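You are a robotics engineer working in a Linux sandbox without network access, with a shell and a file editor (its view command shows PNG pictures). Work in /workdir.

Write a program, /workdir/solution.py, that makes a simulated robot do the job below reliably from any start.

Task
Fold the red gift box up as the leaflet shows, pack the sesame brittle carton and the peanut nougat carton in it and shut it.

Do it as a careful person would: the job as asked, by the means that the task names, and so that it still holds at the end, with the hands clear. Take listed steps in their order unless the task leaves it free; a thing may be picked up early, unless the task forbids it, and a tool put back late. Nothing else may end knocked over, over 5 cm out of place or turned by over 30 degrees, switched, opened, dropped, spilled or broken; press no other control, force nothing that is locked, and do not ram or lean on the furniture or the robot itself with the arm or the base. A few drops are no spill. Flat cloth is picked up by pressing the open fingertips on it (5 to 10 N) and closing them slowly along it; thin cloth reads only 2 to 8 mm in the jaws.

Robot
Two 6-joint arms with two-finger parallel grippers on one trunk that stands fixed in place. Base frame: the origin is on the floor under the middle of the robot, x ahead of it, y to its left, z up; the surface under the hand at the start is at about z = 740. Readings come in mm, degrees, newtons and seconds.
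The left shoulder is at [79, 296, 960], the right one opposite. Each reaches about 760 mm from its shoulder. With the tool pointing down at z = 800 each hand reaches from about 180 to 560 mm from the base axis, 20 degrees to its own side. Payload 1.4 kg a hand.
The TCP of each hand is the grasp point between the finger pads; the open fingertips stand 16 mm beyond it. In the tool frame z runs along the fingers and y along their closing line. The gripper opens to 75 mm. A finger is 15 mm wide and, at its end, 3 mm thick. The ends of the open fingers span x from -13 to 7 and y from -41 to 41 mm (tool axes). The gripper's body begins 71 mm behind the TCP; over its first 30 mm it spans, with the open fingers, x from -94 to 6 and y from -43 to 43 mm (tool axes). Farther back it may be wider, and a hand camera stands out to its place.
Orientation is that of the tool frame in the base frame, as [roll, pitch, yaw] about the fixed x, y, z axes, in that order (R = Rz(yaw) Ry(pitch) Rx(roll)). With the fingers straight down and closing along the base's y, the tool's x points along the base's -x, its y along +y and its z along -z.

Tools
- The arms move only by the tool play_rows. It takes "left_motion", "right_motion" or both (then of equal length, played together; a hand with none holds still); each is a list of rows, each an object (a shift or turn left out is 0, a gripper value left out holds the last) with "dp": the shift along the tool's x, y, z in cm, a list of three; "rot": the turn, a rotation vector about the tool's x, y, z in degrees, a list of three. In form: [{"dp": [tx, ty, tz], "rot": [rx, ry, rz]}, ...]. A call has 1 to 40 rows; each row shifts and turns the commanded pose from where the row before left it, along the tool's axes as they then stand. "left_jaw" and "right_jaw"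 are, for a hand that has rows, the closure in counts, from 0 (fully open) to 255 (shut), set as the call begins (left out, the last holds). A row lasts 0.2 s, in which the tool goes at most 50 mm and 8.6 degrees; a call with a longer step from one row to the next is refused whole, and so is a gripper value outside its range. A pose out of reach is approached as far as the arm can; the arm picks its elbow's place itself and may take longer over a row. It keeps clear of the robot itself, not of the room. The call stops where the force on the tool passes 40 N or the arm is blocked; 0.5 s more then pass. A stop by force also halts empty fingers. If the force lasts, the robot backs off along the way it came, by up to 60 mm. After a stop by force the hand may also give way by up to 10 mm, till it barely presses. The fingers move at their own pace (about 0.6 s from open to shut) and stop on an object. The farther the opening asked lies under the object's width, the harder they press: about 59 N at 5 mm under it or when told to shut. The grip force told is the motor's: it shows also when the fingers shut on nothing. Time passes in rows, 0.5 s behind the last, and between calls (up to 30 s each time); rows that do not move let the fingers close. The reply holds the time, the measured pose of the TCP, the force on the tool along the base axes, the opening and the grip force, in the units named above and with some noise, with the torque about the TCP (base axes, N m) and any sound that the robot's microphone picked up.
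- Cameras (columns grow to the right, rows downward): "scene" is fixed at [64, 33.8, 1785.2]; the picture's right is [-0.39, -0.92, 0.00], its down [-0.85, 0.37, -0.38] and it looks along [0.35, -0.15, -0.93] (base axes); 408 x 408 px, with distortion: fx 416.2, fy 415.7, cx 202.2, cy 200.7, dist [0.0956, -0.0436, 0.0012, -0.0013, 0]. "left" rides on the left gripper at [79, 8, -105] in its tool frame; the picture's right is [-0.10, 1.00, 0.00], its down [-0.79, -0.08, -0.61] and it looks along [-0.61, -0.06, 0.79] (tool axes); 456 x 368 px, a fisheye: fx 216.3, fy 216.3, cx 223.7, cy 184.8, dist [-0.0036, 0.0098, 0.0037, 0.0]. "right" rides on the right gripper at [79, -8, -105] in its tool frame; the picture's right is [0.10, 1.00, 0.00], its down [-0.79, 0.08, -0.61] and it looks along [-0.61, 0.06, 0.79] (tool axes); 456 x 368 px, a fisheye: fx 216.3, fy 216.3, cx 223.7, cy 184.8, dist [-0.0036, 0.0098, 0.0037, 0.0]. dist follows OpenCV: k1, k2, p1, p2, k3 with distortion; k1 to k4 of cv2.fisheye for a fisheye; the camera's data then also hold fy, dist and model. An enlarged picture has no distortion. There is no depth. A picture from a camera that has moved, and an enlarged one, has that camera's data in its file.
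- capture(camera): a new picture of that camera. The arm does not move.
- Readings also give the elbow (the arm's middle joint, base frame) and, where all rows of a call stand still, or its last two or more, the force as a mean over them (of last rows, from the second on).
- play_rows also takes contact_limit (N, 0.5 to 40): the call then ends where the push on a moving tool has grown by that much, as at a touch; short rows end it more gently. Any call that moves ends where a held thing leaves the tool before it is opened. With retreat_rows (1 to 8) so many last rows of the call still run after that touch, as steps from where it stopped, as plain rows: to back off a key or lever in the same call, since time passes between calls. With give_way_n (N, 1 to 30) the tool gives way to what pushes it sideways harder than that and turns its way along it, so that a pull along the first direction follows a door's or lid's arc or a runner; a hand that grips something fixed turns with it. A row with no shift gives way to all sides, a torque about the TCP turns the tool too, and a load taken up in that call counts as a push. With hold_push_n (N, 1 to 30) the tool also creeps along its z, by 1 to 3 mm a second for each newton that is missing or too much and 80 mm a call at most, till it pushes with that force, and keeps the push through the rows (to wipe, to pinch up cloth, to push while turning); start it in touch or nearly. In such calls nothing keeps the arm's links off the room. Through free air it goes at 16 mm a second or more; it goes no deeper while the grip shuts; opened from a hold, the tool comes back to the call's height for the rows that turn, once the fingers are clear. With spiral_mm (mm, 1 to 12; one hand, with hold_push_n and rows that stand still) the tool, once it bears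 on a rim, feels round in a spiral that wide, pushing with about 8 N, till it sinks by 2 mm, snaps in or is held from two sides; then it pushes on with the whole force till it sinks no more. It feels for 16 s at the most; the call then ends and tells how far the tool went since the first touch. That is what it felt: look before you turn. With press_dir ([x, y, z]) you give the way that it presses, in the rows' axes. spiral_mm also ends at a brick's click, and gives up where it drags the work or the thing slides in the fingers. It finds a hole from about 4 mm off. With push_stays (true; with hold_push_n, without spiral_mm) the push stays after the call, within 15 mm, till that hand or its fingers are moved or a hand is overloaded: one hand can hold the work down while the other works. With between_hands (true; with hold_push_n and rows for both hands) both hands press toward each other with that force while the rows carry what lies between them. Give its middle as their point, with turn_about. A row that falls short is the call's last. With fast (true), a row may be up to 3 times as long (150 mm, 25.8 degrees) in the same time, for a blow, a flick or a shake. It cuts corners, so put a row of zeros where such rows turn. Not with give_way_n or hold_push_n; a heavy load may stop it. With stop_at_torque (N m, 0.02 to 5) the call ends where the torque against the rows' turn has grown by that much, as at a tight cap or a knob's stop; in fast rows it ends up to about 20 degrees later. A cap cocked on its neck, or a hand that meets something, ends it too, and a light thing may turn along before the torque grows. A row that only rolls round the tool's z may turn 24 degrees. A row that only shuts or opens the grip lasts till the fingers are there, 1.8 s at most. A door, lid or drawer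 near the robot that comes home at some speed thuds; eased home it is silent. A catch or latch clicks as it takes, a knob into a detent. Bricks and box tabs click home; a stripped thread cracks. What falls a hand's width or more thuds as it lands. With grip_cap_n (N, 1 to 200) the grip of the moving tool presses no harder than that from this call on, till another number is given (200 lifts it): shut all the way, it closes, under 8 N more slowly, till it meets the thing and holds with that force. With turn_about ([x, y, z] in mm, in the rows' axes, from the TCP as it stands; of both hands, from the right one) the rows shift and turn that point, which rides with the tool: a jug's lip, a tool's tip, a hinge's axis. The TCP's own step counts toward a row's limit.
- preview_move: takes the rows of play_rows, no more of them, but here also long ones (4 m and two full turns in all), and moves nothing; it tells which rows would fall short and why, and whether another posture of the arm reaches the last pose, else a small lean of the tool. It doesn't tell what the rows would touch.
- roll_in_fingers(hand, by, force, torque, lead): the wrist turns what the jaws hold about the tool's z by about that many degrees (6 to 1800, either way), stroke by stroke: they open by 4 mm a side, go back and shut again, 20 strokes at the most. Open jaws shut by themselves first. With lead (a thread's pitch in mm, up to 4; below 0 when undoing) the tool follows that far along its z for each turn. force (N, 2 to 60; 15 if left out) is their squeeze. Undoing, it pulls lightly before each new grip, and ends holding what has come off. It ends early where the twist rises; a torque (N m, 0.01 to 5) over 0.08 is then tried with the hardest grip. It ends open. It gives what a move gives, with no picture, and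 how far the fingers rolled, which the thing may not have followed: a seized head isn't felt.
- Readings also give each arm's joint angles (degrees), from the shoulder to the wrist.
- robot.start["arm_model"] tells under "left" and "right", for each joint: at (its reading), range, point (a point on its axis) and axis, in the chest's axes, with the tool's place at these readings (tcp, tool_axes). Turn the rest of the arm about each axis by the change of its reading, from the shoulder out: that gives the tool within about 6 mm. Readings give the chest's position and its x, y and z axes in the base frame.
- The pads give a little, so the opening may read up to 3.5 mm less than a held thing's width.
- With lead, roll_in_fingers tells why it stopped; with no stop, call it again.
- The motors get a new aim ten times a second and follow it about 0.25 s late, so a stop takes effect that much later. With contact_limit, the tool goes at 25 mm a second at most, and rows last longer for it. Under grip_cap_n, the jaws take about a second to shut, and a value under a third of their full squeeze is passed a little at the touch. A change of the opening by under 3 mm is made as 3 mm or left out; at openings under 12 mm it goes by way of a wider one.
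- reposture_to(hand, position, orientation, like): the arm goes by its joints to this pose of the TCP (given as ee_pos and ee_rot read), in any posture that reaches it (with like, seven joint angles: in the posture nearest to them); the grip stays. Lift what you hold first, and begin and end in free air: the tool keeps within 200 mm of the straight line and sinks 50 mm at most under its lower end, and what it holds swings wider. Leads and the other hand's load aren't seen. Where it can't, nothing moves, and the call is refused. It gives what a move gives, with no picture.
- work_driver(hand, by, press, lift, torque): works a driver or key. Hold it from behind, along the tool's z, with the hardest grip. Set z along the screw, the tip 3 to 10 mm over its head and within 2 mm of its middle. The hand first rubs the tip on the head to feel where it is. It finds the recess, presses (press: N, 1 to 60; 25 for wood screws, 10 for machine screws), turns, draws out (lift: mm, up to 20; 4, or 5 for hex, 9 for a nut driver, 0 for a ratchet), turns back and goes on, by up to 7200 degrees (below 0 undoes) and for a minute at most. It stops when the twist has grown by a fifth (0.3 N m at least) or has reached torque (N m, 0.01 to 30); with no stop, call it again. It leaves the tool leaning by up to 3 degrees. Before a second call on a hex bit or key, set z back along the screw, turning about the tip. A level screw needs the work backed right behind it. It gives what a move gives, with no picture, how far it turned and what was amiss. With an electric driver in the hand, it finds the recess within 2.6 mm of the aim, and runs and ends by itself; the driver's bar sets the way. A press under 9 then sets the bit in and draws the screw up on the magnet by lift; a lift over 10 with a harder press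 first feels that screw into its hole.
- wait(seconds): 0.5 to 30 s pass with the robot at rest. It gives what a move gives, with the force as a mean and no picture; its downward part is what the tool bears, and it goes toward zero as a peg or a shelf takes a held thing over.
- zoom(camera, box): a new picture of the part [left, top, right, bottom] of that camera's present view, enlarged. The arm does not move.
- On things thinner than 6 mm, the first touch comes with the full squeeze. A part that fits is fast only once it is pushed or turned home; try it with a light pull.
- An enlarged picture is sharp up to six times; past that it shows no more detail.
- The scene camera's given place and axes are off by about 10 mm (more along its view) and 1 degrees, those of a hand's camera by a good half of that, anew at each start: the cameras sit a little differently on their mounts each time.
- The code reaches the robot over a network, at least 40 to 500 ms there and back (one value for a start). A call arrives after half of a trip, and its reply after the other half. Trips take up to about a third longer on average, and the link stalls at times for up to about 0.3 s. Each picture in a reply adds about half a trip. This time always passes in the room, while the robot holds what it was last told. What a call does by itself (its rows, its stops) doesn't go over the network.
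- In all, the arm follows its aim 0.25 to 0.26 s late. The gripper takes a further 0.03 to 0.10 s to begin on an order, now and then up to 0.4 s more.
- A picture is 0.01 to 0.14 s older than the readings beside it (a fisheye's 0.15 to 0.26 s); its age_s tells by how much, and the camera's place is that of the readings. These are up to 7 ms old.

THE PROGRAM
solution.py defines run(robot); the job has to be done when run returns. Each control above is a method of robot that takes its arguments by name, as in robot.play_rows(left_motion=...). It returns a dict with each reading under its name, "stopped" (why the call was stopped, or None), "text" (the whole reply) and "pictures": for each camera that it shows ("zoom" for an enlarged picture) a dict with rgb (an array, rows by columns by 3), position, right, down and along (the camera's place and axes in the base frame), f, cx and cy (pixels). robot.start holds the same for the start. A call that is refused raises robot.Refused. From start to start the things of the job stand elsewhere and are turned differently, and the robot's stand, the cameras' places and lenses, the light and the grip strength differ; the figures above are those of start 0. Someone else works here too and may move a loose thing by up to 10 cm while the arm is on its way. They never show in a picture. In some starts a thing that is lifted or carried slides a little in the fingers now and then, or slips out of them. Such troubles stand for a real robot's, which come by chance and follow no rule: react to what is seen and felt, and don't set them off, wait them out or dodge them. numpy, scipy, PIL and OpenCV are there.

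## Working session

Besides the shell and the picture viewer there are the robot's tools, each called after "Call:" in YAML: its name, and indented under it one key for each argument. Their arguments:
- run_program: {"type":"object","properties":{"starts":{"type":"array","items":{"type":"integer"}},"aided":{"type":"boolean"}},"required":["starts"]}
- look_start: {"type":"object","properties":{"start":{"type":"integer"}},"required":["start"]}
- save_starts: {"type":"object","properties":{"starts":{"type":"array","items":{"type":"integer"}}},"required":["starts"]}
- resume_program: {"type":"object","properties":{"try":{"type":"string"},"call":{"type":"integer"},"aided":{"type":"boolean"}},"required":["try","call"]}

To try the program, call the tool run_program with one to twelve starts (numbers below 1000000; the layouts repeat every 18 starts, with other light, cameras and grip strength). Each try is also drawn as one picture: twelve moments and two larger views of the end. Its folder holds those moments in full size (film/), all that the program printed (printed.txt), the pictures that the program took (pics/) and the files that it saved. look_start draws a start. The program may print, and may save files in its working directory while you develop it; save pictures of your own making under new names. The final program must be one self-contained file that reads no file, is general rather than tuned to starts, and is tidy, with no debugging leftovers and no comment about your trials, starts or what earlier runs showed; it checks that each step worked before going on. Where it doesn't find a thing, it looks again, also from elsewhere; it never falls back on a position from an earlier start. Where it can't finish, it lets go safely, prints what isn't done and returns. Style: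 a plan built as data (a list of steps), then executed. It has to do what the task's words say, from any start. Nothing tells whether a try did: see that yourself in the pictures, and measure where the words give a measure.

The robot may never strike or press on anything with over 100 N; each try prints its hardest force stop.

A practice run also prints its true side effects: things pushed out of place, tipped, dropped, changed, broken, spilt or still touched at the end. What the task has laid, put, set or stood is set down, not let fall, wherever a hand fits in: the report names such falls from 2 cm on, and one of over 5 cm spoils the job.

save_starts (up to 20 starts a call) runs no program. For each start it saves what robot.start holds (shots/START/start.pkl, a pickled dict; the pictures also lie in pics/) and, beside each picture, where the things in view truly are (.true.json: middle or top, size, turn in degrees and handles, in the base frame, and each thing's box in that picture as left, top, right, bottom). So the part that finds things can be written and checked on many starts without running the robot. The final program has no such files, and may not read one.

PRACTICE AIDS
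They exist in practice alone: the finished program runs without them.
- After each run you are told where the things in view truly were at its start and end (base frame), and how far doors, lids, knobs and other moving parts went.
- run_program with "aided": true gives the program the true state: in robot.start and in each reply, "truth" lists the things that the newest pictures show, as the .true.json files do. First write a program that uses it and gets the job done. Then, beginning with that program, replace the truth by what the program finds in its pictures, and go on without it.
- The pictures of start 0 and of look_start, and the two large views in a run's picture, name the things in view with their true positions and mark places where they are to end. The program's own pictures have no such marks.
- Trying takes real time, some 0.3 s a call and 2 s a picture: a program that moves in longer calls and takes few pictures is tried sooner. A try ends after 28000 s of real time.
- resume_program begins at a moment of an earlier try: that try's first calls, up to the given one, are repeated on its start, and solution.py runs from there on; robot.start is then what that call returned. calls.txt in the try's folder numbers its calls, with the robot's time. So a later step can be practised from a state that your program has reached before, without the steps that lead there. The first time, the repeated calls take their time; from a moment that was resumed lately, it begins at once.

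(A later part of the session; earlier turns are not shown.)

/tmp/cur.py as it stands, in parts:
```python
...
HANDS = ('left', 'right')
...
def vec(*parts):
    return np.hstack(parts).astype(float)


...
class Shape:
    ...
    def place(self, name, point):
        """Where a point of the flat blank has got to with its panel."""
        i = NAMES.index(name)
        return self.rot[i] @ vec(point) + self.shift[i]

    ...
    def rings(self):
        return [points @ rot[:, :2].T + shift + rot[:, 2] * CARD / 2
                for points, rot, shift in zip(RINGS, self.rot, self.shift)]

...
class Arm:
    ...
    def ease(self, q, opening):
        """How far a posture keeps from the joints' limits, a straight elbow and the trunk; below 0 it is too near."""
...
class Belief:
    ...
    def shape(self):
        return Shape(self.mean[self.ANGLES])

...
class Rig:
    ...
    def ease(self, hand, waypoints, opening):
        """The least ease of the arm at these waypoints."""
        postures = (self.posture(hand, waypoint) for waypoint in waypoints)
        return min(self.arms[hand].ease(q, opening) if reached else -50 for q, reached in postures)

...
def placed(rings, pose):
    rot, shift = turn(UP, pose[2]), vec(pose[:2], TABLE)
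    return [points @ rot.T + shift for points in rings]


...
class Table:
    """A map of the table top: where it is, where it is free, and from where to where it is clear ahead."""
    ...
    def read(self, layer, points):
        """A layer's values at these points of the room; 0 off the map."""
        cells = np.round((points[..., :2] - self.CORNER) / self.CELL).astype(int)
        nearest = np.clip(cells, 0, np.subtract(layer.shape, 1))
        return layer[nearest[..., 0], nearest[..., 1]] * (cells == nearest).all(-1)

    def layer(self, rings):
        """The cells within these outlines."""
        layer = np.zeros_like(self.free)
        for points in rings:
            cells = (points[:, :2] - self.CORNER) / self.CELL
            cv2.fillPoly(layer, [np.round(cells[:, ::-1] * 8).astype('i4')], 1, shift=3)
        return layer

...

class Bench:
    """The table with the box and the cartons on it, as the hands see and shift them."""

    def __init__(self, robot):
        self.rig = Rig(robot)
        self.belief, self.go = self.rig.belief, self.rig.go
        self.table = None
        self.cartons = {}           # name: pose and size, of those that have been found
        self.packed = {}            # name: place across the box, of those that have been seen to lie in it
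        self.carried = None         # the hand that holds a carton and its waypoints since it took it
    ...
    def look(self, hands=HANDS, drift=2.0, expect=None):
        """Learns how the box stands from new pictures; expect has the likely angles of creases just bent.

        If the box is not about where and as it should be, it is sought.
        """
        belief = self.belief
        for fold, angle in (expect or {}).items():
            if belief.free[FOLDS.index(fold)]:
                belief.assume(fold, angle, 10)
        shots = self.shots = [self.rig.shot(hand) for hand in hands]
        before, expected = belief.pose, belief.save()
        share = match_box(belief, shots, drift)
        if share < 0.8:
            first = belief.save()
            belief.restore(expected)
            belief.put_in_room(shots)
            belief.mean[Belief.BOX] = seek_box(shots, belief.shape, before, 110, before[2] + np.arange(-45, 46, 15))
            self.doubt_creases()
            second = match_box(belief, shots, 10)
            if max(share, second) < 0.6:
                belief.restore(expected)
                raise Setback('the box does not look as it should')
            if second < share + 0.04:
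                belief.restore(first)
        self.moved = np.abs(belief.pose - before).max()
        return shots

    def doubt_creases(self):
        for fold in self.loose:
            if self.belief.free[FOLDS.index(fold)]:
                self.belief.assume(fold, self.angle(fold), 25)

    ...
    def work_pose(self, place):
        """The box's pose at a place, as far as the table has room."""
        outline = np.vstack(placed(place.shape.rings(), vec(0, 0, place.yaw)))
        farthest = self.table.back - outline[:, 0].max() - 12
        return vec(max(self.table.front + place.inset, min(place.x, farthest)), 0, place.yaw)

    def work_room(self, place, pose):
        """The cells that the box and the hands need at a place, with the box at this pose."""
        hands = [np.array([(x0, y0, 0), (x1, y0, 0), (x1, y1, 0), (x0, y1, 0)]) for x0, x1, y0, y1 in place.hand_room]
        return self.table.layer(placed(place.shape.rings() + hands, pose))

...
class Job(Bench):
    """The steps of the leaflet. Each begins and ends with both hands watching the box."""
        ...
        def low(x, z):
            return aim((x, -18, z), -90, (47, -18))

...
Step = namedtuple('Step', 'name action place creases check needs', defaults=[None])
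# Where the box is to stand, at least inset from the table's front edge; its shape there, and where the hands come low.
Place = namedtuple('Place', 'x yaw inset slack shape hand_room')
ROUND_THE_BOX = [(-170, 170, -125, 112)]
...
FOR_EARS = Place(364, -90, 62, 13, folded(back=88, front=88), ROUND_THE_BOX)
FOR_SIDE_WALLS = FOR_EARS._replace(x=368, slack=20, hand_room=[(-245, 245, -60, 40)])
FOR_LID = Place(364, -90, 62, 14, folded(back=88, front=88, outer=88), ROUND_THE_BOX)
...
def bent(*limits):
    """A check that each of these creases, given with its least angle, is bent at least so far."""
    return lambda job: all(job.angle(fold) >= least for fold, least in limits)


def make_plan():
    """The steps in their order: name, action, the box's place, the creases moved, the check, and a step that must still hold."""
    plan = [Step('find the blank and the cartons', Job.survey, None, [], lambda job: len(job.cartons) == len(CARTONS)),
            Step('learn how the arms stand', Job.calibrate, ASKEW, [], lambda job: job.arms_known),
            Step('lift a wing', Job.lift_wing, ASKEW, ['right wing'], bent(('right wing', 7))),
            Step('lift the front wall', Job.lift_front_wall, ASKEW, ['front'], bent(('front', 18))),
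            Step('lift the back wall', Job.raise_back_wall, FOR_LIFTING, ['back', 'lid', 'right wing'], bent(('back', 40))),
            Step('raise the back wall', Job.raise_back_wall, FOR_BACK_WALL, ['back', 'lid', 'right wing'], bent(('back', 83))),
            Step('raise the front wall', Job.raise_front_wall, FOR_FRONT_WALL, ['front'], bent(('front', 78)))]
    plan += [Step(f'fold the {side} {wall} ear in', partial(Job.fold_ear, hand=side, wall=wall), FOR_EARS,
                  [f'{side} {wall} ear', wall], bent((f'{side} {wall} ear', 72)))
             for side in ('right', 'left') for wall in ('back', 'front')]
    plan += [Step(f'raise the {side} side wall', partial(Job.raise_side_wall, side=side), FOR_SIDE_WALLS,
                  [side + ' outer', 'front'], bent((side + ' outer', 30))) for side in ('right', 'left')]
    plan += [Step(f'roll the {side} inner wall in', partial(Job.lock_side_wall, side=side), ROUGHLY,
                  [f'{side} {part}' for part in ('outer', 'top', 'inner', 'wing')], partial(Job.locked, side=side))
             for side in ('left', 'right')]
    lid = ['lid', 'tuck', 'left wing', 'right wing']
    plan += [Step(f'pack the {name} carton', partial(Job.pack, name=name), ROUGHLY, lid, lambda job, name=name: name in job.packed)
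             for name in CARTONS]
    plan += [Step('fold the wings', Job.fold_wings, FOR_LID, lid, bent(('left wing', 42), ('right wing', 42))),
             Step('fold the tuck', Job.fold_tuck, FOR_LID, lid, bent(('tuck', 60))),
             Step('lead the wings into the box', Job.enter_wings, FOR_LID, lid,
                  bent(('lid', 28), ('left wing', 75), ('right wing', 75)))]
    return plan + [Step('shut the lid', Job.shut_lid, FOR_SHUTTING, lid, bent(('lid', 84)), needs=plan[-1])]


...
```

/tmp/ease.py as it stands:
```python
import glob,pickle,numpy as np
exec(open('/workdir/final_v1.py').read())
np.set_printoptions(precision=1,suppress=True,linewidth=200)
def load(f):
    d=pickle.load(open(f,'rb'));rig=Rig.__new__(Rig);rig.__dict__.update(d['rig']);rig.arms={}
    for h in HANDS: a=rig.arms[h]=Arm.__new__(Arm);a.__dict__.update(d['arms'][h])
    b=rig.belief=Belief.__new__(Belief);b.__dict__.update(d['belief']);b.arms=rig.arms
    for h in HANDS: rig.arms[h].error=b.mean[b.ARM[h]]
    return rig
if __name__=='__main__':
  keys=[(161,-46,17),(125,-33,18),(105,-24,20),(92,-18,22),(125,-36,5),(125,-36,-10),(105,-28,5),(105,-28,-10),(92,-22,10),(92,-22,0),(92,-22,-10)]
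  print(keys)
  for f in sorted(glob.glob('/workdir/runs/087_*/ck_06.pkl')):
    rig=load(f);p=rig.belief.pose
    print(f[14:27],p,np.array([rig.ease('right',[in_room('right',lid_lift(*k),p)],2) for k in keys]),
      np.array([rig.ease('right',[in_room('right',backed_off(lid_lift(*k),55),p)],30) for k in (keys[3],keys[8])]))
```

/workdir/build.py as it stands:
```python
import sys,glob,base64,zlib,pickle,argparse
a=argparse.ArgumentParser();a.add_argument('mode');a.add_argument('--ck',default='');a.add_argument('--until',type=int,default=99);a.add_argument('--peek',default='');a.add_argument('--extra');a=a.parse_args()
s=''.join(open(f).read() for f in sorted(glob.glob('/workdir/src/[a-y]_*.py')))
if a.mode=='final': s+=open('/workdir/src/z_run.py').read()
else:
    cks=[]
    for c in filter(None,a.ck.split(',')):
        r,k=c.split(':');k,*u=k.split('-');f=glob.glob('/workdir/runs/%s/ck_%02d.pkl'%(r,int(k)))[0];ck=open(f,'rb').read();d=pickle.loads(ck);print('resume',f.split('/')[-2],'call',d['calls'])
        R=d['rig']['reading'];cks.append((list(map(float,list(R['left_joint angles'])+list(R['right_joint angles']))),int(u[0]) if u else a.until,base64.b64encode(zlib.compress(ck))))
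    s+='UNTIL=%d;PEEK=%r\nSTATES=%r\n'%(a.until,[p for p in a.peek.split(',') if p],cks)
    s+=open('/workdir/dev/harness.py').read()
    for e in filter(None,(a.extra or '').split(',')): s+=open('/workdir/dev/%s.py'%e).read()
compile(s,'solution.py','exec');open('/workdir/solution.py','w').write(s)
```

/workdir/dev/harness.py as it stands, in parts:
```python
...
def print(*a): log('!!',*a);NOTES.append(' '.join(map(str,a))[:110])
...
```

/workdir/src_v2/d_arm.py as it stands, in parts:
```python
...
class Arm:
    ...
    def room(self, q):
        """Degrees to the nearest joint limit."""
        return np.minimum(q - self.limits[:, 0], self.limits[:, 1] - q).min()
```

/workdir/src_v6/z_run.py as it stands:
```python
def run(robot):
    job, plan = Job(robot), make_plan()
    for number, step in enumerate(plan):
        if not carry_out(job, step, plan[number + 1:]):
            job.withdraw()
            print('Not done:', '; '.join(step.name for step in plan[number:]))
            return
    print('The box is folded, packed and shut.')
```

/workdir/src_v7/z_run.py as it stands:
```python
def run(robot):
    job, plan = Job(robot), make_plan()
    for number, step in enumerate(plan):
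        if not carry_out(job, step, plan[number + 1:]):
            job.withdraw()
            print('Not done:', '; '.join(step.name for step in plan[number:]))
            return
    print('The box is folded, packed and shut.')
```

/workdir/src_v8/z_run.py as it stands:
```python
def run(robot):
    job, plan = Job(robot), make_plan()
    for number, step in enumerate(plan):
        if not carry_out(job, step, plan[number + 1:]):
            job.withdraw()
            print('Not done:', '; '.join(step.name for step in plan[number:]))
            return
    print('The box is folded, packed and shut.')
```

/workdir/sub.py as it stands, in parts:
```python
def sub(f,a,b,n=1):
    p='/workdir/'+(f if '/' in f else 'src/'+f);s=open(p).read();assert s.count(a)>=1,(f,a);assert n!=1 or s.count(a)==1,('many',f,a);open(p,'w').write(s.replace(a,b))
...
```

```bash
cd /workdir; python3 - <<'E'
from sub import *
sub('i_bench.py','''            self.doubt_creases()
            second = match_box''','''            if len(hands) > 1:
                self.doubt_creases()
            second = match_box''')
sub('i_bench.py','''        """The box's pose at a place, as far as the table has room."""
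        outline = np.vstack(placed(place.shape.rings(), vec(0, 0, place.yaw)))
        farthest = self.table.back - outline[:, 0].max() - 12
        return vec(max(self.table.front + place.inset, min(place.x, farthest)), 0, place.yaw)
''','''        """The box's pose at a place, as far as the table has room for it and for the hand that overhangs it."""
        def crowding(pose):
            things = table.layer(placed(rectangles(place.overhang), pose)) > table.free
            return things.sum() + np.abs(pose - poses[0]).sum()

        table, outline = self.table, np.vstack(placed(place.shape.rings(), vec(0, 0, place.yaw)))
        farthest = table.back - outline[:, 0].max() - 12
        poses = [vec(max(table.front + place.inset, min(x, farthest)), y, place.yaw)
                 for x in (place.x, place.x - 24) for y in (0, -30, 30)]
        return min(poses, key=crowding)
''')
sub('i_bench.py','''        hands = [np.array([(x0, y0, 0), (x1, y0, 0), (x1, y1, 0), (x0, y1, 0)]) for x0, x1, y0, y1 in place.hand_room]
        return self.table.layer(placed(place.shape.rings() + hands, pose))''','''        return self.table.layer(placed(place.shape.rings() + rectangles(place.hand_room), pose))''')
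sub('i_bench.py','''class Bench:
''','''def rectangles(bounds):
    return [np.array([(x0, y0, 0), (x1, y0, 0), (x1, y1, 0), (x0, y1, 0)]) for x0, x1, y0, y1 in bounds]


class Bench:
''')
sub('y_plan.py','''# Where the box is to stand, at least inset from the table's front edge; its shape there, and where the hands come low.
Place = namedtuple('Place', 'x yaw inset slack shape hand_room')''','''# Where the box is to stand, at least inset from the table's front edge; its shape there, where the fingers come low,
# and where the body of a leaning hand hangs over the table.
Place = namedtuple('Place', 'x yaw inset slack shape hand_room overhang', defaults=[()])''')
sub('y_plan.py','''FOR_SIDE_WALLS =''','''FOR_BACK_EAR = {'right': FOR_EARS._replace(overhang=[(150, 245, 125, 195)]),
                'left': FOR_EARS._replace(overhang=[(-245, -150, 125, 195)])}
FOR_SIDE_WALLS =''')
sub('y_plan.py','''partial(Job.fold_ear, hand=side, wall=wall), FOR_EARS,
                  [f'{side} {wall} ear', wall], bent((f'{side} {wall} ear', 72)))
             for side in ('right', 'left') for wall in ('back', 'front')]''','''partial(Job.fold_ear, hand=side, wall=wall), place,
                  [f'{side} {wall} ear', wall], bent((f'{side} {wall} ear', 72)))
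             for side in ('right', 'left') for wall, place in (('back', FOR_BACK_EAR[side]), ('front', FOR_EARS))]''')
E
python3 build.py final; cp solution.py /tmp/cur.py; cat > /tmp/wp.py <<'E'
import glob,pickle,numpy as np
src=open('/tmp/ease.py').read().replace('/workdir/final_v1.py','/tmp/cur.py').split("if __name__")[0]
exec(src)
np.set_printoptions(precision=0,suppress=True,linewidth=200)
fs=sorted(glob.glob('/workdir/runs/08[4578]_*/ck_07.pkl')+glob.glob('/workdir/runs/094_*/ck_07.pkl'),key=lambda f:int(f.split('start')[1].split('/')[0])%18)
for f in fs:
    d=pickle.load(open(f,'rb'));t=Table.__new__(Table);t.__dict__.update(d['table'])
    j=Job.__new__(Job);j.table=t;s=int(f.split('start')[1].split('/')[0])
    cnt=[(t.layer(placed(rectangles(FOR_BACK_EAR[h].overhang),j.work_pose(FOR_EARS)))>t.free).sum() for h in HANDS]
    print(s%18,s,'front',t.front,'back',round(t.back),j.work_pose(FOR_EARS),[j.work_pose(FOR_BACK_EAR[h])[:2] for h in HANDS],np.array(cnt))
E
python3 /tmp/wp.py | sed 's/array//g'
```

```text
0 3006 front 252.0 back 720 [364.   0. -90.] [([364.,   0.]), ([364.,   0.])] [0 0]
0 1008 front 252.0 back 720 [364.   0. -90.] [([364.,   0.]), ([364.,   0.])] [0 0]
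0 3006 front 252.0 back 720 [364.   0. -90.] [([364.,   0.]), ([364.,   0.])] [0 0]
1 2017 front 128.0 back 580 [364.   0. -90.] [([364.,   0.]), ([364.,   0.])] [0 0]
1 1009 front 128.0 back 576 [364.   0. -90.] [([364.,   0.]), ([364.,   0.])] [0 0]
1 3007 front 128.0 back 576 [364.   0. -90.] [([364.,   0.]), ([364.,   0.])] [0 0]
1 3007 front 128.0 back 576 [364.   0. -90.] [([364.,   0.]), ([364.,   0.])] [0 0]
1 5005 front 128.0 back 576 [364.   0. -90.] [([364.,   0.]), ([364.,   0.])] [0 0]
2 2000 front 292.0 back 736 [364.   0. -90.] [([364.,   0.]), ([364.,   0.])] [0 0]
2 3008 front 292.0 back 736 [364.   0. -90.] [([364.,   0.]), ([364.,   0.])] [0 0]
2 1010 front 296.0 back 736 [364.   0. -90.] [([364.,   0.]), ([364.,   0.])] [0 0]
2 3008 front 292.0 back 736 [364.   0. -90.] [([364.,   0.]), ([364.,   0.])] [0 0]
3 1011 front 132.0 back 547 [364.   0. -90.] [([340.,   0.]), ([364.,   0.])] [36  5]
3 3009 front 132.0 back 576 [364.   0. -90.] [([340.,   0.]), ([364.,   0.])] [48  0]
3 2019 front 136.0 back 576 [364.   0. -90.] [([340.,   0.]), ([364.,   0.])] [41  0]
3 3009 front 132.0 back 576 [364.   0. -90.] [([340.,   0.]), ([364.,   0.])] [47  0]
3 1011 front 132.0 back 562 [364.   0. -90.] [([340.,   0.]), ([364.,   0.])] [37  4]
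3 2019 front 136.0 back 576 [364.   0. -90.] [([340.,   0.]), ([364.,   0.])] [38  0]
4 1012 front 144.0 back 624 [364.   0. -90.] [([364.,   0.]), ([364.,   0.])] [0 0]
4 4000 front 148.0 back 624 [364.   0. -90.] [([364.,   0.]), ([364.,   0.])] [0 0]
4 3010 front 144.0 back 624 [364.   0. -90.] [([364.,   0.]), ([364.,   0.])] [0 0]
4 3010 front 144.0 back 624 [364.   0. -90.] [([364.,   0.]), ([364.,   0.])] [0 0]
5 4001 front 232.0 back 712 [364.   0. -90.] [([364.,   0.]), ([364.,   0.])] [0 0]
5 1013 front 228.0 back 712 [364.   0. -90.] [([364.,   0.]), ([364.,   0.])] [0 0]
5 3011 front 232.0 back 708 [364.   0. -90.] [([364.,   0.]), ([364.,   0.])] [0 0]
6 4002 front 188.0 back 668 [364.   0. -90.] [([364., -30.]), ([364.,   0.])] [75  0]
6 1014 front 188.0 back 668 [364.   0. -90.] [([364., -30.]), ([364.,   0.])] [70  0]
7 4003 front 236.0 back 696 [364.   0. -90.] [([364.,   0.]), ([364.,   0.])] [0 0]
7 1015 front 236.0 back 696 [364.   0. -90.] [([364.,   0.]), ([364.,   0.])] [0 0]
7 2005 front 232.0 back 696 [364.   0. -90.] [([364.,   0.]), ([364.,   0.])] [0 0]
8 1016 front 140.0 back 608 [364.   0. -90.] [([364.,   0.]), ([364.,   0.])] [0 0]
8 4004 front 144.0 back 609 [364.   0. -90.] [([364.,   0.]), ([364.,   0.])] [0 0]
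9 4005 front 232.0 back 664 [364.   0. -90.] [([364.,   0.]), ([364.,   0.])] [0 0]
9 1017 front 232.0 back 664 [364.   0. -90.] [([364.,   0.]), ([364.,   0.])] [0 0]
10 1018 front 192.0 back 656 [364.   0. -90.] [([364.,   0.]), ([364.,   0.])] [0 0]
10 4006 front 192.0 back 656 [364.   0. -90.] [([364.,   0.]), ([364.,   0.])] [0 0]
10 2008 front 192.0 back 656 [364.   0. -90.] [([364.,   0.]), ([364.,   0.])] [0 0]
11 4007 front 276.0 back 752 [364.   0. -90.] [([364.,   0.]), ([364.,   0.])] [0 0]
11 2009 front 276.0 back 756 [364.   0. -90.] [([364.,   0.]), ([364.,   0.])] [0 0]
12 4008 front 236.0 back 688 [364.   0. -90.] [([364.,   0.]), ([364.,   0.])] [0 0]
12 2010 front 232.0 back 688 [364.   0. -90.] [([364.,   0.]), ([364.,   0.])] [0 0]
12 3000 front 232.0 back 688 [364.   0. -90.] [([364.,   0.]), ([364.,   0.])] [0 0]
12 3000 front 232.0 back 688 [364.   0. -90.] [([364.,   0.]), ([364.,   0.])] [0 0]
13 3001 front 176.0 back 628 [364.   0. -90.] [([364.,   0.]), ([364.,   0.])] [0 0]
13 4009 front 180.0 back 632 [364.   0. -90.] [([364.,   0.]), ([364.,   0.])] [0 0]
13 2011 front 176.0 back 632 [364.   0. -90.] [([364.,   0.]), ([364.,   0.])] [0 0]
14 2012 front 288.0 back 749 [364.   0. -90.] [([364.,   0.]), ([364.,   0.])] [0 0]
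14 3002 front 288.0 back 748 [364.   0. -90.] [([364.,   0.]), ([364.,   0.])] [0 0]
14 4010 front 288.0 back 749 [364.   0. -90.] [([364.,   0.]), ([364.,   0.])] [0 0]
14 3002 front 288.0 back 748 [364.   0. -90.] [([364.,   0.]), ([364.,   0.])] [0 0]
15 4011 front 180.0 back 776 [364.   0. -90.] [([340., -30.]), ([364.,   0.])] [225   0]
15 3003 front 176.0 back 776 [364.   0. -90.] [([340., -30.]), ([364.,   0.])] [225   0]
15 2013 front 176.0 back 776 [364.   0. -90.] [([340., -30.]), ([364.,   0.])] [212   0]
15 3003 front 176.0 back 776 [364.   0. -90.] [([340., -30.]), ([364.,   0.])] [225   0]
16 1024 front 132.0 back 552 [364.   0. -90.] [([340.,   0.]), ([364.,   0.])] [68  0]
16 3004 front 132.0 back 552 [364.   0. -90.] [([340.,   0.]), ([364.,   0.])] [58  0]
16 2014 front 132.0 back 552 [364.   0. -90.] [([340.,   0.]), ([364.,   0.])] [63  0]
16 1024 front 132.0 back 549 [364.   0. -90.] [([340.,   0.]), ([364.,   0.])] [67  0]
17 2015 front 180.0 back 628 [364.   0. -90.] [([364., -30.]), ([364.,   0.])] [77  0]
17 3005 front 180.0 back 628 [364.   0. -90.] [([364., -30.]), ([364.,   0.])] [79  0]
```

```bash
cd /workdir; rm -rf src_v9; cp -r src src_v9; python3 build.py dev; python3 -m py_compile solution.py && echo ok
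```

```text
ok
```

Call:
run_program:
  starts: [6009,6027,6015,6010,6000,6011,6013,6012,6014,6016,6004,6006]

```text
start 6009: the program ran to its end; ended at 1121 s after 586 calls; force stops 0; side effects: none; picture: runs/095_start6009/film.png
truly, at the start (base frame, mm): red gift box middle [343.0, -192.0, 741.0], turned -88.0 degrees; sesame brittle carton middle [295.0, 74.0, 749.0], turned -57.0 degrees; red gift box inside top [347.0, -192.0, 742.0], turned -88.0 degrees; peanut nougat carton middle [427.0, 17.0, 749.0], turned 129.0 degrees; purple flat plug middle [441.0, 372.0, 745.0], turned -90.0 degrees; purple lead middle [322.0, 350.0, 742.0]; purple round plug middle [442.0, 328.0, 746.0], turned -90.0 degrees; red gift box front wall middle [261.0, -195.0, 741.0], turned to 0.0 degrees (shut 90.0, open 0.0); red gift box right outer wall middle [347.0, -300.0, 741.0], turned to -0.0 degrees (shut 90.0, open 0.0); red gift box right front ear middle [266.0, -295.0, 741.0], turned to -0.0 degrees (shut 90.0, open 0.0); red gift box back wall middle [426.0, -189.0, 741.0], turned to -0.0 degrees (shut 90.0, open 0.0); green flat plug middle [441.0, 262.0, 745.0], turned -90.0 degrees; red gift box right wall top middle [348.0, -331.0, 741.0], turned to 0.0 degrees (shut 90.0, open 0.0); red gift box right back ear middle [428.0, -288.0, 741.0], turned to 0.0 degrees (shut 90.0, open 0.0); red gift box left outer wall middle [339.0, -85.0, 741.0], turned to -0.0 degrees (shut 90.0, open 0.0); green lead middle [322.0, 240.0, 742.0]
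truly, at the end (base frame, mm): sesame brittle carton middle [396.0, 1.0, 751.0], turned -90.0 degrees; red gift box inside top [368.0, -2.0, 742.0], turned -90.0 degrees; peanut nougat carton middle [338.0, -2.0, 751.0], turned 91.0 degrees; red gift box right wall top middle [364.0, -79.0, 799.0], turned to 87.8 degrees (shut 90.0, open 0.0); red gift box left wall top middle [364.0, 74.0, 799.0], turned to 87.6 degrees (shut 90.0, open 0.0); red gift box right outer wall middle [364.0, -81.0, 770.0], turned to 89.5 degrees (shut 90.0, open 0.0); red gift box left outer wall middle [364.0, 76.0, 770.0], turned to 89.5 degrees (shut 90.0, open 0.0); red gift box right inner wall middle [364.0, -76.0, 771.0], turned to 91.5 degrees (shut 90.0, open 0.0); red gift box left inner wall middle [364.0, 71.0, 771.0], turned to 91.7 degrees (shut 90.0, open 0.0); green lead middle [322.0, 240.0, 742.0]; red gift box lid middle [364.0, -2.0, 797.0], turned to 90.9 degrees (shut 90.0, open 0.0); red gift box front wall middle [310.0, -3.0, 770.0], turned to 89.1 degrees (shut 90.0, open 0.0); green round plug middle [442.0, 218.0, 746.0], turned -90.0 degrees; green flat plug middle [441.0, 262.0, 745.0], turned -90.0 degrees; purple lead middle [322.0, 350.0, 742.0]; purple round plug middle [442.0, 328.0, 746.0], turned -90.0 degrees
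truly, parts that move: red gift box front wall turns from 90 (shut) to 0 (open) degrees: 0 at the start, 0 to 145.4 on the way, 89.1 at the end; red gift box right outer wall turns from 90 (shut) to 0 (open) degrees: -0 at the start, -2.7 to 90.5 on the way, 89.5 at the end; red gift box right front ear turns from 90 (shut) to 0 (open) degrees: -0 at the start, -8.9 to 160.3 on the way, 89.5 at the end; red gift box back wall turns from 90 (shut) to 0 (open) degrees: -0 at the start, -0.2 to 92.6 on the way, 91.2 at the end; red gift box right wall top turns from 90 (shut) to 0 (open) degrees: 0 at the start, -0.3 to 103.4 on the way, 87.8 at the end; red gift box right back ear turns from 90 (shut) to 0 (open) degrees: 0 at the start, -55.1 to 164.4 on the way, 89.5 at the end; red gift box left outer wall turns from 90 (shut) to 0 (open) degrees: -0 at the start, -3.3 to 90.5 on the way, 89.5 at the end; red gift box left front ear turns from 90 (shut) to 0 (open) degrees: -0 at the start, -8.9 to 161.6 on the way, 89.5 at the end
OK step 20 t=1120 real=2045

start 6027: the program ran to its end; ended at 1097 s after 584 calls; force stops 0; side effects: none; picture: runs/095_start6027/film.png
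truly, at the start (base frame, mm): red gift box middle [343.0, -192.0, 741.0], turned -88.0 degrees; sesame brittle carton middle [295.0, 74.0, 749.0], turned -57.0 degrees; red gift box inside top [347.0, -192.0, 742.0], turned -88.0 degrees; peanut nougat carton middle [427.0, 17.0, 749.0], turned 129.0 degrees; red gift box right wall top middle [348.0, -331.0, 741.0], turned to 0.0 degrees (shut 90.0, open 0.0); red gift box right outer wall middle [347.0, -300.0, 741.0], turned to -0.0 degrees (shut 90.0, open 0.0); red gift box right inner wall middle [350.0, -362.0, 741.0], turned to 0.0 degrees (shut 90.0, open 0.0); red gift box right back ear middle [428.0, -288.0, 741.0], turned to 0.0 degrees (shut 90.0, open 0.0); red gift box right front ear middle [266.0, -295.0, 741.0], turned to -0.0 degrees (shut 90.0, open 0.0); purple lead middle [322.0, 350.0, 742.0]; red gift box back wall middle [426.0, -189.0, 741.0], turned to -0.0 degrees (shut 90.0, open 0.0); red gift box front wall middle [261.0, -195.0, 741.0], turned to 0.0 degrees (shut 90.0, open 0.0); red gift box right lid wing middle [512.0, -277.0, 741.0], turned to 0.0 degrees (shut 90.0, open 0.0); purple flat plug middle [441.0, 372.0, 745.0], turned -90.0 degrees; purple round plug middle [442.0, 328.0, 746.0], turned -90.0 degrees; red gift box lid middle [507.0, -186.0, 741.0], turned to -0.0 degrees (shut 90.0, open 0.0)
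truly, at the end (base frame, mm): red gift box middle [361.0, 2.0, 741.0], turned -90.0 degrees; red gift box right wall top middle [361.0, -74.0, 799.0], turned to 88.1 degrees (shut 90.0, open 0.0); red gift box left wall top middle [360.0, 78.0, 799.0], turned to 87.9 degrees (shut 90.0, open 0.0); red gift box right outer wall middle [361.0, -76.0, 770.0], turned to 89.5 degrees (shut 90.0, open 0.0); red gift box left outer wall middle [360.0, 81.0, 770.0], turned to 89.5 degrees (shut 90.0, open 0.0); red gift box right inner wall middle [361.0, -71.0, 771.0], turned to 91.2 degrees (shut 90.0, open 0.0); red gift box left inner wall middle [360.0, 75.0, 771.0], turned to 91.4 degrees (shut 90.0, open 0.0); red gift box left back ear middle [390.0, 78.0, 768.0], turned to 89.5 degrees (shut 90.0, open 0.0); green lead middle [322.0, 240.0, 742.0]; red gift box lid middle [360.0, 2.0, 797.0], turned to 90.9 degrees (shut 90.0, open 0.0); red gift box front wall middle [307.0, 2.0, 770.0], turned to 89.1 degrees (shut 90.0, open 0.0); green round plug middle [442.0, 218.0, 746.0], turned -90.0 degrees; green flat plug middle [441.0, 262.0, 745.0], turned -90.0 degrees; red gift box back wall middle [413.0, 2.0, 770.0], turned to 91.3 degrees (shut 90.0, open 0.0); purple lead middle [322.0, 350.0, 742.0]; gift box leaflet middle [729.0, -316.0, 873.0], turned -93.0 degrees
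truly, parts that move: red gift box right wall top turns from 90 (shut) to 0 (open) degrees: 0 at the start, -0.3 to 103.3 on the way, 88.1 at the end; red gift box right outer wall turns from 90 (shut) to 0 (open) degrees: -0 at the start, -3.4 to 90.5 on the way, 89.5 at the end; red gift box right inner wall turns from 90 (shut) to 0 (open) degrees: 0 at the start, 0 to 111.4 on the way, 91.2 at the end; red gift box right back ear turns from 90 (shut) to 0 (open) degrees: 0 at the start, -54.5 to 166.9 on the way, 89.5 at the end; red gift box right front ear turns from 90 (shut) to 0 (open) degrees: -0 at the start, -7.9 to 160.2 on the way, 89.5 at the end; red gift box back wall turns from 90 (shut) to 0 (open) degrees: -0 at the start, -0.2 to 92 on the way, 91.3 at the end; red gift box front wall turns from 90 (shut) to 0 (open) degrees: 0 at the start, 0 to 144.9 on the way, 89.1 at the end; red gift box right lid wing turns from 90 (shut) to 0 (open) degrees: 0 at the start, 0 to 106.8 on the way, 89 at the end
OK step 20 t=1096 real=1953

start 6015: the program ran to its end; ended at 1132 s after 610 calls; force stops 0; side effects: none; picture: runs/095_start6015/film.png
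truly, at the start (base frame, mm): red gift box middle [336.0, -95.0, 741.0], turned -116.0 degrees; sesame brittle carton middle [476.0, 72.0, 750.0], turned -6.0 degrees; red gift box inside top [339.0, -97.0, 742.0], turned -116.0 degrees; peanut nougat carton middle [455.0, 179.0, 749.0], turned 102.0 degrees; red gift box left inner wall middle [410.0, 57.0, 741.0], turned to -0.0 degrees (shut 90.0, open 0.0); red gift box right outer wall middle [289.0, -192.0, 741.0], turned to -0.0 degrees (shut 90.0, open 0.0); red gift box left wall top middle [396.0, 29.0, 741.0], turned to -0.0 degrees (shut 90.0, open 0.0); red gift box left front ear middle [306.0, 29.0, 741.0], turned to -0.0 degrees (shut 90.0, open 0.0); red gift box right wall top middle [275.0, -220.0, 741.0], turned to -0.0 degrees (shut 90.0, open 0.0); red gift box right front ear middle [219.0, -149.0, 741.0], turned to -0.0 degrees (shut 90.0, open 0.0); red gift box right back ear middle [365.0, -220.0, 741.0], turned to 0.0 degrees (shut 90.0, open 0.0); red gift box right inner wall middle [261.0, -248.0, 741.0], turned to -0.0 degrees (shut 90.0, open 0.0); red gift box left outer wall middle [383.0, 1.0, 741.0], turned to 0.0 degrees (shut 90.0, open 0.0); red gift box front wall middle [262.0, -59.0, 741.0], turned to -0.0 degrees (shut 90.0, open 0.0); green round plug middle [392.0, 368.0, 746.0], turned -90.0 degrees; red gift box back wall middle [410.0, -132.0, 741.0], turned to 0.0 degrees (shut 90.0, open 0.0)
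truly, at the end (base frame, mm): red gift box middle [357.0, -3.0, 741.0], turned -89.0 degrees; red gift box inside top [361.0, -3.0, 742.0], turned -89.0 degrees; red gift box right wall top middle [358.0, -80.0, 799.0], turned to 87.8 degrees (shut 90.0, open 0.0); red gift box left wall top middle [356.0, 73.0, 799.0], turned to 88.5 degrees (shut 90.0, open 0.0); red gift box left front ear middle [326.0, 72.0, 769.0], turned to 89.5 degrees (shut 90.0, open 0.0); red gift box right outer wall middle [358.0, -82.0, 770.0], turned to 89.5 degrees (shut 90.0, open 0.0); red gift box right inner wall middle [358.0, -77.0, 771.0], turned to 91.5 degrees (shut 90.0, open 0.0); red gift box left lid wing middle [356.0, 67.0, 775.0], turned to 89.0 degrees (shut 90.0, open 0.0); red gift box left outer wall middle [356.0, 75.0, 770.0], turned to 89.5 degrees (shut 90.0, open 0.0); red gift box left inner wall middle [356.0, 70.0, 771.0], turned to 90.8 degrees (shut 90.0, open 0.0); red gift box left back ear middle [386.0, 73.0, 768.0], turned to 89.5 degrees (shut 90.0, open 0.0); red gift box lid middle [357.0, -3.0, 797.0], turned to 90.7 degrees (shut 90.0, open 0.0); red gift box front wall middle [303.0, -4.0, 770.0], turned to 89.1 degrees (shut 90.0, open 0.0); red gift box back wall middle [410.0, -3.0, 770.0], turned to 91.3 degrees (shut 90.0, open 0.0); green lead middle [272.0, 390.0, 742.0]; price ticket middle [286.0, -490.0, 768.0], turned -90.0 degrees
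truly, parts that move: red gift box left inner wall turns from 90 (shut) to 0 (open) degrees: -0 at the start, -0.3 to 106.6 on the way, 90.8 at the end; red gift box right outer wall turns from 90 (shut) to 0 (open) degrees: -0 at the start, -2.5 to 90.5 on the way, 89.5 at the end; red gift box left wall top turns from 90 (shut) to 0 (open) degrees: -0 at the start, -0.5 to 104 on the way, 88.5 at the end; red gift box left front ear turns from 90 (shut) to 0 (open) degrees: -0 at the start, -8.1 to 163 on the way, 89.5 at the end; red gift box right wall top turns from 90 (shut) to 0 (open) degrees: -0 at the start, -0.3 to 103.7 on the way, 87.8 at the end; red gift box right front ear turns from 90 (shut) to 0 (open) degrees: -0 at the start, -8.1 to 161 on the way, 89.5 at the end; red gift box right back ear turns from 90 (shut) to 0 (open) degrees: 0 at the start, -33.3 to 163.1 on the way, 89.5 at the end; red gift box right inner wall turns from 90 (shut) to 0 (open) degrees: -0 at the start, -0 to 109.1 on the way, 91.5 at the end
OK step 20 t=1131 real=1951

start 6010: the program ran to its end; ended at 1160 s after 657 calls; force stops 0; side effects: none; picture: runs/095_start6010/film.png
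truly, at the start (base frame, mm): red gift box middle [307.0, -94.0, 741.0], turned -55.0 degrees; sesame brittle carton middle [457.0, 134.0, 750.0], turned -90.0 degrees; red gift box inside top [311.0, -92.0, 742.0], turned -55.0 degrees; peanut nougat carton middle [363.0, 185.0, 749.0], turned -85.0 degrees; red gift box left back ear middle [317.0, 34.0, 741.0], turned to 0.0 degrees (shut 90.0, open 0.0); red gift box left lid wing middle [391.0, 76.0, 741.0], turned to 0.0 degrees (shut 90.0, open 0.0); red gift box front wall middle [240.0, -141.0, 741.0], turned to -0.0 degrees (shut 90.0, open 0.0); red gift box right front ear middle [298.0, -222.0, 741.0], turned to -0.0 degrees (shut 90.0, open 0.0); red gift box right outer wall middle [369.0, -182.0, 741.0], turned to -0.0 degrees (shut 90.0, open 0.0); red gift box left inner wall middle [211.0, 45.0, 741.0], turned to -0.0 degrees (shut 90.0, open 0.0); red gift box left wall top middle [228.0, 20.0, 741.0], turned to -0.0 degrees (shut 90.0, open 0.0); red gift box right wall top middle [387.0, -208.0, 741.0], turned to -0.0 degrees (shut 90.0, open 0.0); red gift box left outer wall middle [246.0, -6.0, 741.0], turned to 0.0 degrees (shut 90.0, open 0.0); red gift box back wall middle [375.0, -47.0, 741.0], turned to -0.0 degrees (shut 90.0, open 0.0); red gift box right back ear middle [430.0, -129.0, 741.0], turned to -0.0 degrees (shut 90.0, open 0.0); red gift box right inner wall middle [404.0, -233.0, 741.0], turned to -0.0 degrees (shut 90.0, open 0.0)
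truly, at the end (base frame, mm): red gift box middle [365.0, -4.0, 741.0], turned -90.0 degrees; red gift box right wall top middle [365.0, -81.0, 799.0], turned to 87.5 degrees (shut 90.0, open 0.0); red gift box left wall top middle [365.0, 72.0, 799.0], turned to 87.5 degrees (shut 90.0, open 0.0); red gift box right outer wall middle [364.0, -83.0, 770.0], turned to 89.5 degrees (shut 90.0, open 0.0); red gift box right inner wall middle [365.0, -78.0, 771.0], turned to 91.8 degrees (shut 90.0, open 0.0); red gift box left outer wall middle [365.0, 74.0, 770.0], turned to 89.5 degrees (shut 90.0, open 0.0); red gift box left inner wall middle [365.0, 69.0, 771.0], turned to 91.8 degrees (shut 90.0, open 0.0); red gift box right back ear middle [394.0, -81.0, 768.0], turned to 89.5 degrees (shut 90.0, open 0.0); red gift box lid middle [365.0, -4.0, 798.0], turned to 89.8 degrees (shut 90.0, open 0.0); red gift box front wall middle [311.0, -4.0, 770.0], turned to 89.1 degrees (shut 90.0, open 0.0); red gift box back wall middle [418.0, -5.0, 770.0], turned to 91.3 degrees (shut 90.0, open 0.0); green round plug middle [392.0, 368.0, 746.0], turned -90.0 degrees; green lead middle [272.0, 390.0, 742.0]; green flat plug middle [391.0, 412.0, 745.0], turned -90.0 degrees; gift box leaflet middle [670.0, -26.0, 873.0], turned -80.0 degrees; purple lead middle [272.0, 500.0, 742.0]
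truly, parts that move: red gift box left back ear turns from 90 (shut) to 0 (open) degrees: 0 at the start, -55.5 to 160.7 on the way, 89.5 at the end; red gift box left lid wing turns from 90 (shut) to 0 (open) degrees: 0 at the start, -0.1 to 107.1 on the way, 88.9 at the end; red gift box front wall turns from 90 (shut) to 0 (open) degrees: -0 at the start, -0 to 145.9 on the way, 89.1 at the end; red gift box right front ear turns from 90 (shut) to 0 (open) degrees: -0 at the start, -9.9 to 160.9 on the way, 89.5 at the end; red gift box right outer wall turns from 90 (shut) to 0 (open) degrees: -0 at the start, -2.4 to 90.5 on the way, 89.5 at the end; red gift box left inner wall turns from 90 (shut) to 0 (open) degrees: -0 at the start, -0.3 to 103.4 on the way, 91.8 at the end; red gift box left wall top turns from 90 (shut) to 0 (open) degrees: -0 at the start, -0.5 to 100.5 on the way, 87.5 at the end; red gift box right wall top turns from 90 (shut) to 0 (open) degrees: -0 at the start, -0.3 to 103.3 on the way, 87.5 at the end
OK step 20 t=1159 real=2073

start 6000: the program ran to its end; ended at 1226 s after 583 calls; force stops 0; side effects: none; picture: runs/095_start6000/film.png
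truly, at the start (base frame, mm): red gift box middle [289.0, -189.0, 741.0], turned -97.0 degrees; sesame brittle carton middle [291.0, 102.0, 749.0], turned 45.0 degrees; red gift box inside top [293.0, -190.0, 742.0], turned -97.0 degrees; peanut nougat carton middle [467.0, 106.0, 749.0], turned 11.0 degrees; purple flat plug middle [441.0, 422.0, 745.0], turned -90.0 degrees; purple lead middle [322.0, 400.0, 742.0]; purple round plug middle [442.0, 378.0, 746.0], turned -90.0 degrees; red gift box right outer wall middle [276.0, -296.0, 741.0], turned to -0.0 degrees (shut 90.0, open 0.0); red gift box right back ear middle [357.0, -298.0, 741.0], turned to 0.0 degrees (shut 90.0, open 0.0); red gift box right wall top middle [272.0, -327.0, 741.0], turned to 0.0 degrees (shut 90.0, open 0.0); green flat plug middle [441.0, 312.0, 745.0], turned -90.0 degrees; red gift box back wall middle [371.0, -199.0, 741.0], turned to -0.0 degrees (shut 90.0, open 0.0); red gift box right front ear middle [196.0, -277.0, 741.0], turned to -0.0 degrees (shut 90.0, open 0.0); red gift box right inner wall middle [268.0, -357.0, 741.0], turned to 0.0 degrees (shut 90.0, open 0.0); green lead middle [322.0, 290.0, 742.0]; red gift box front wall middle [208.0, -179.0, 741.0], turned to 0.0 degrees (shut 90.0, open 0.0)
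truly, at the end (base frame, mm): red gift box inside top [351.0, -5.0, 742.0], turned -89.0 degrees; red gift box right wall top middle [348.0, -82.0, 799.0], turned to 88.0 degrees (shut 90.0, open 0.0); red gift box left wall top middle [346.0, 71.0, 799.0], turned to 87.2 degrees (shut 90.0, open 0.0); red gift box right outer wall middle [348.0, -84.0, 770.0], turned to 89.5 degrees (shut 90.0, open 0.0); red gift box right inner wall middle [348.0, -79.0, 771.0], turned to 91.3 degrees (shut 90.0, open 0.0); red gift box left outer wall middle [346.0, 73.0, 770.0], turned to 89.5 degrees (shut 90.0, open 0.0); red gift box left inner wall middle [346.0, 68.0, 771.0], turned to 92.0 degrees (shut 90.0, open 0.0); red gift box lid middle [346.0, -5.0, 797.0], turned to 90.9 degrees (shut 90.0, open 0.0); red gift box front wall middle [293.0, -6.0, 770.0], turned to 89.1 degrees (shut 90.0, open 0.0); green lead middle [322.0, 290.0, 742.0]; green round plug middle [442.0, 268.0, 746.0], turned -90.0 degrees; green flat plug middle [441.0, 312.0, 745.0], turned -90.0 degrees; purple lead middle [322.0, 400.0, 742.0]; purple round plug middle [442.0, 378.0, 746.0], turned -90.0 degrees; purple flat plug middle [441.0, 422.0, 745.0], turned -90.0 degrees; gift box leaflet middle [744.0, -250.0, 873.0], turned -95.0 degrees
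truly, parts that move: red gift box right outer wall turns from 90 (shut) to 0 (open) degrees: -0 at the start, -2.7 to 90.5 on the way, 89.5 at the end; red gift box right back ear turns from 90 (shut) to 0 (open) degrees: 0 at the start, -59.4 to 167.8 on the way, 89.5 at the end; red gift box right wall top turns from 90 (shut) to 0 (open) degrees: 0 at the start, -0.2 to 103.3 on the way, 88 at the end; red gift box back wall turns from 90 (shut) to 0 (open) degrees: -0 at the start, -0.5 to 93.5 on the way, 91.3 at the end; red gift box right front ear turns from 90 (shut) to 0 (open) degrees: -0 at the start, -10.8 to 161.6 on the way, 89.5 at the end; red gift box right inner wall turns from 90 (shut) to 0 (open) degrees: 0 at the start, 0 to 112 on the way, 91.3 at the end; red gift box front wall turns from 90 (shut) to 0 (open) degrees: 0 at the start, 0 to 146.3 on the way, 89.1 at the end; red gift box left outer wall turns from 90 (shut) to 0 (open) degrees: -0 at the start, -1.7 to 90.5 on the way, 89.5 at the end
OK step 20 t=1225 real=2006

start 6011: the program ran to its end; ended at 1135 s after 609 calls; force stops 0; side effects: none; picture: runs/095_start6011/film.png
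truly, at the start (base frame, mm): red gift box middle [289.0, -119.0, 741.0], turned -109.0 degrees; sesame brittle carton middle [324.0, 192.0, 749.0], turned -29.0 degrees; red gift box inside top [293.0, -120.0, 742.0], turned -109.0 degrees; peanut nougat carton middle [545.0, 104.0, 749.0], turned 67.0 degrees; red gift box back wall middle [367.0, -146.0, 741.0], turned to -0.0 degrees (shut 90.0, open 0.0); red gift box right outer wall middle [253.0, -220.0, 741.0], turned to -0.0 degrees (shut 90.0, open 0.0); red gift box right back ear middle [332.0, -239.0, 741.0], turned to 0.0 degrees (shut 90.0, open 0.0); red gift box front wall middle [211.0, -91.0, 741.0], turned to 0.0 degrees (shut 90.0, open 0.0); red gift box right wall top middle [243.0, -249.0, 741.0], turned to 0.0 degrees (shut 90.0, open 0.0); red gift box right front ear middle [179.0, -185.0, 741.0], turned to -0.0 degrees (shut 90.0, open 0.0); red gift box left outer wall middle [325.0, -17.0, 741.0], turned to -0.0 degrees (shut 90.0, open 0.0); red gift box left back ear middle [398.0, -52.0, 741.0], turned to 0.0 degrees (shut 90.0, open 0.0); purple lead middle [322.0, 400.0, 742.0]; red gift box right inner wall middle [232.0, -278.0, 741.0], turned to 0.0 degrees (shut 90.0, open 0.0); red gift box lid middle [443.0, -173.0, 741.0], turned to -0.0 degrees (shut 90.0, open 0.0); red gift box left front ear middle [246.0, 2.0, 741.0], turned to -0.0 degrees (shut 90.0, open 0.0)
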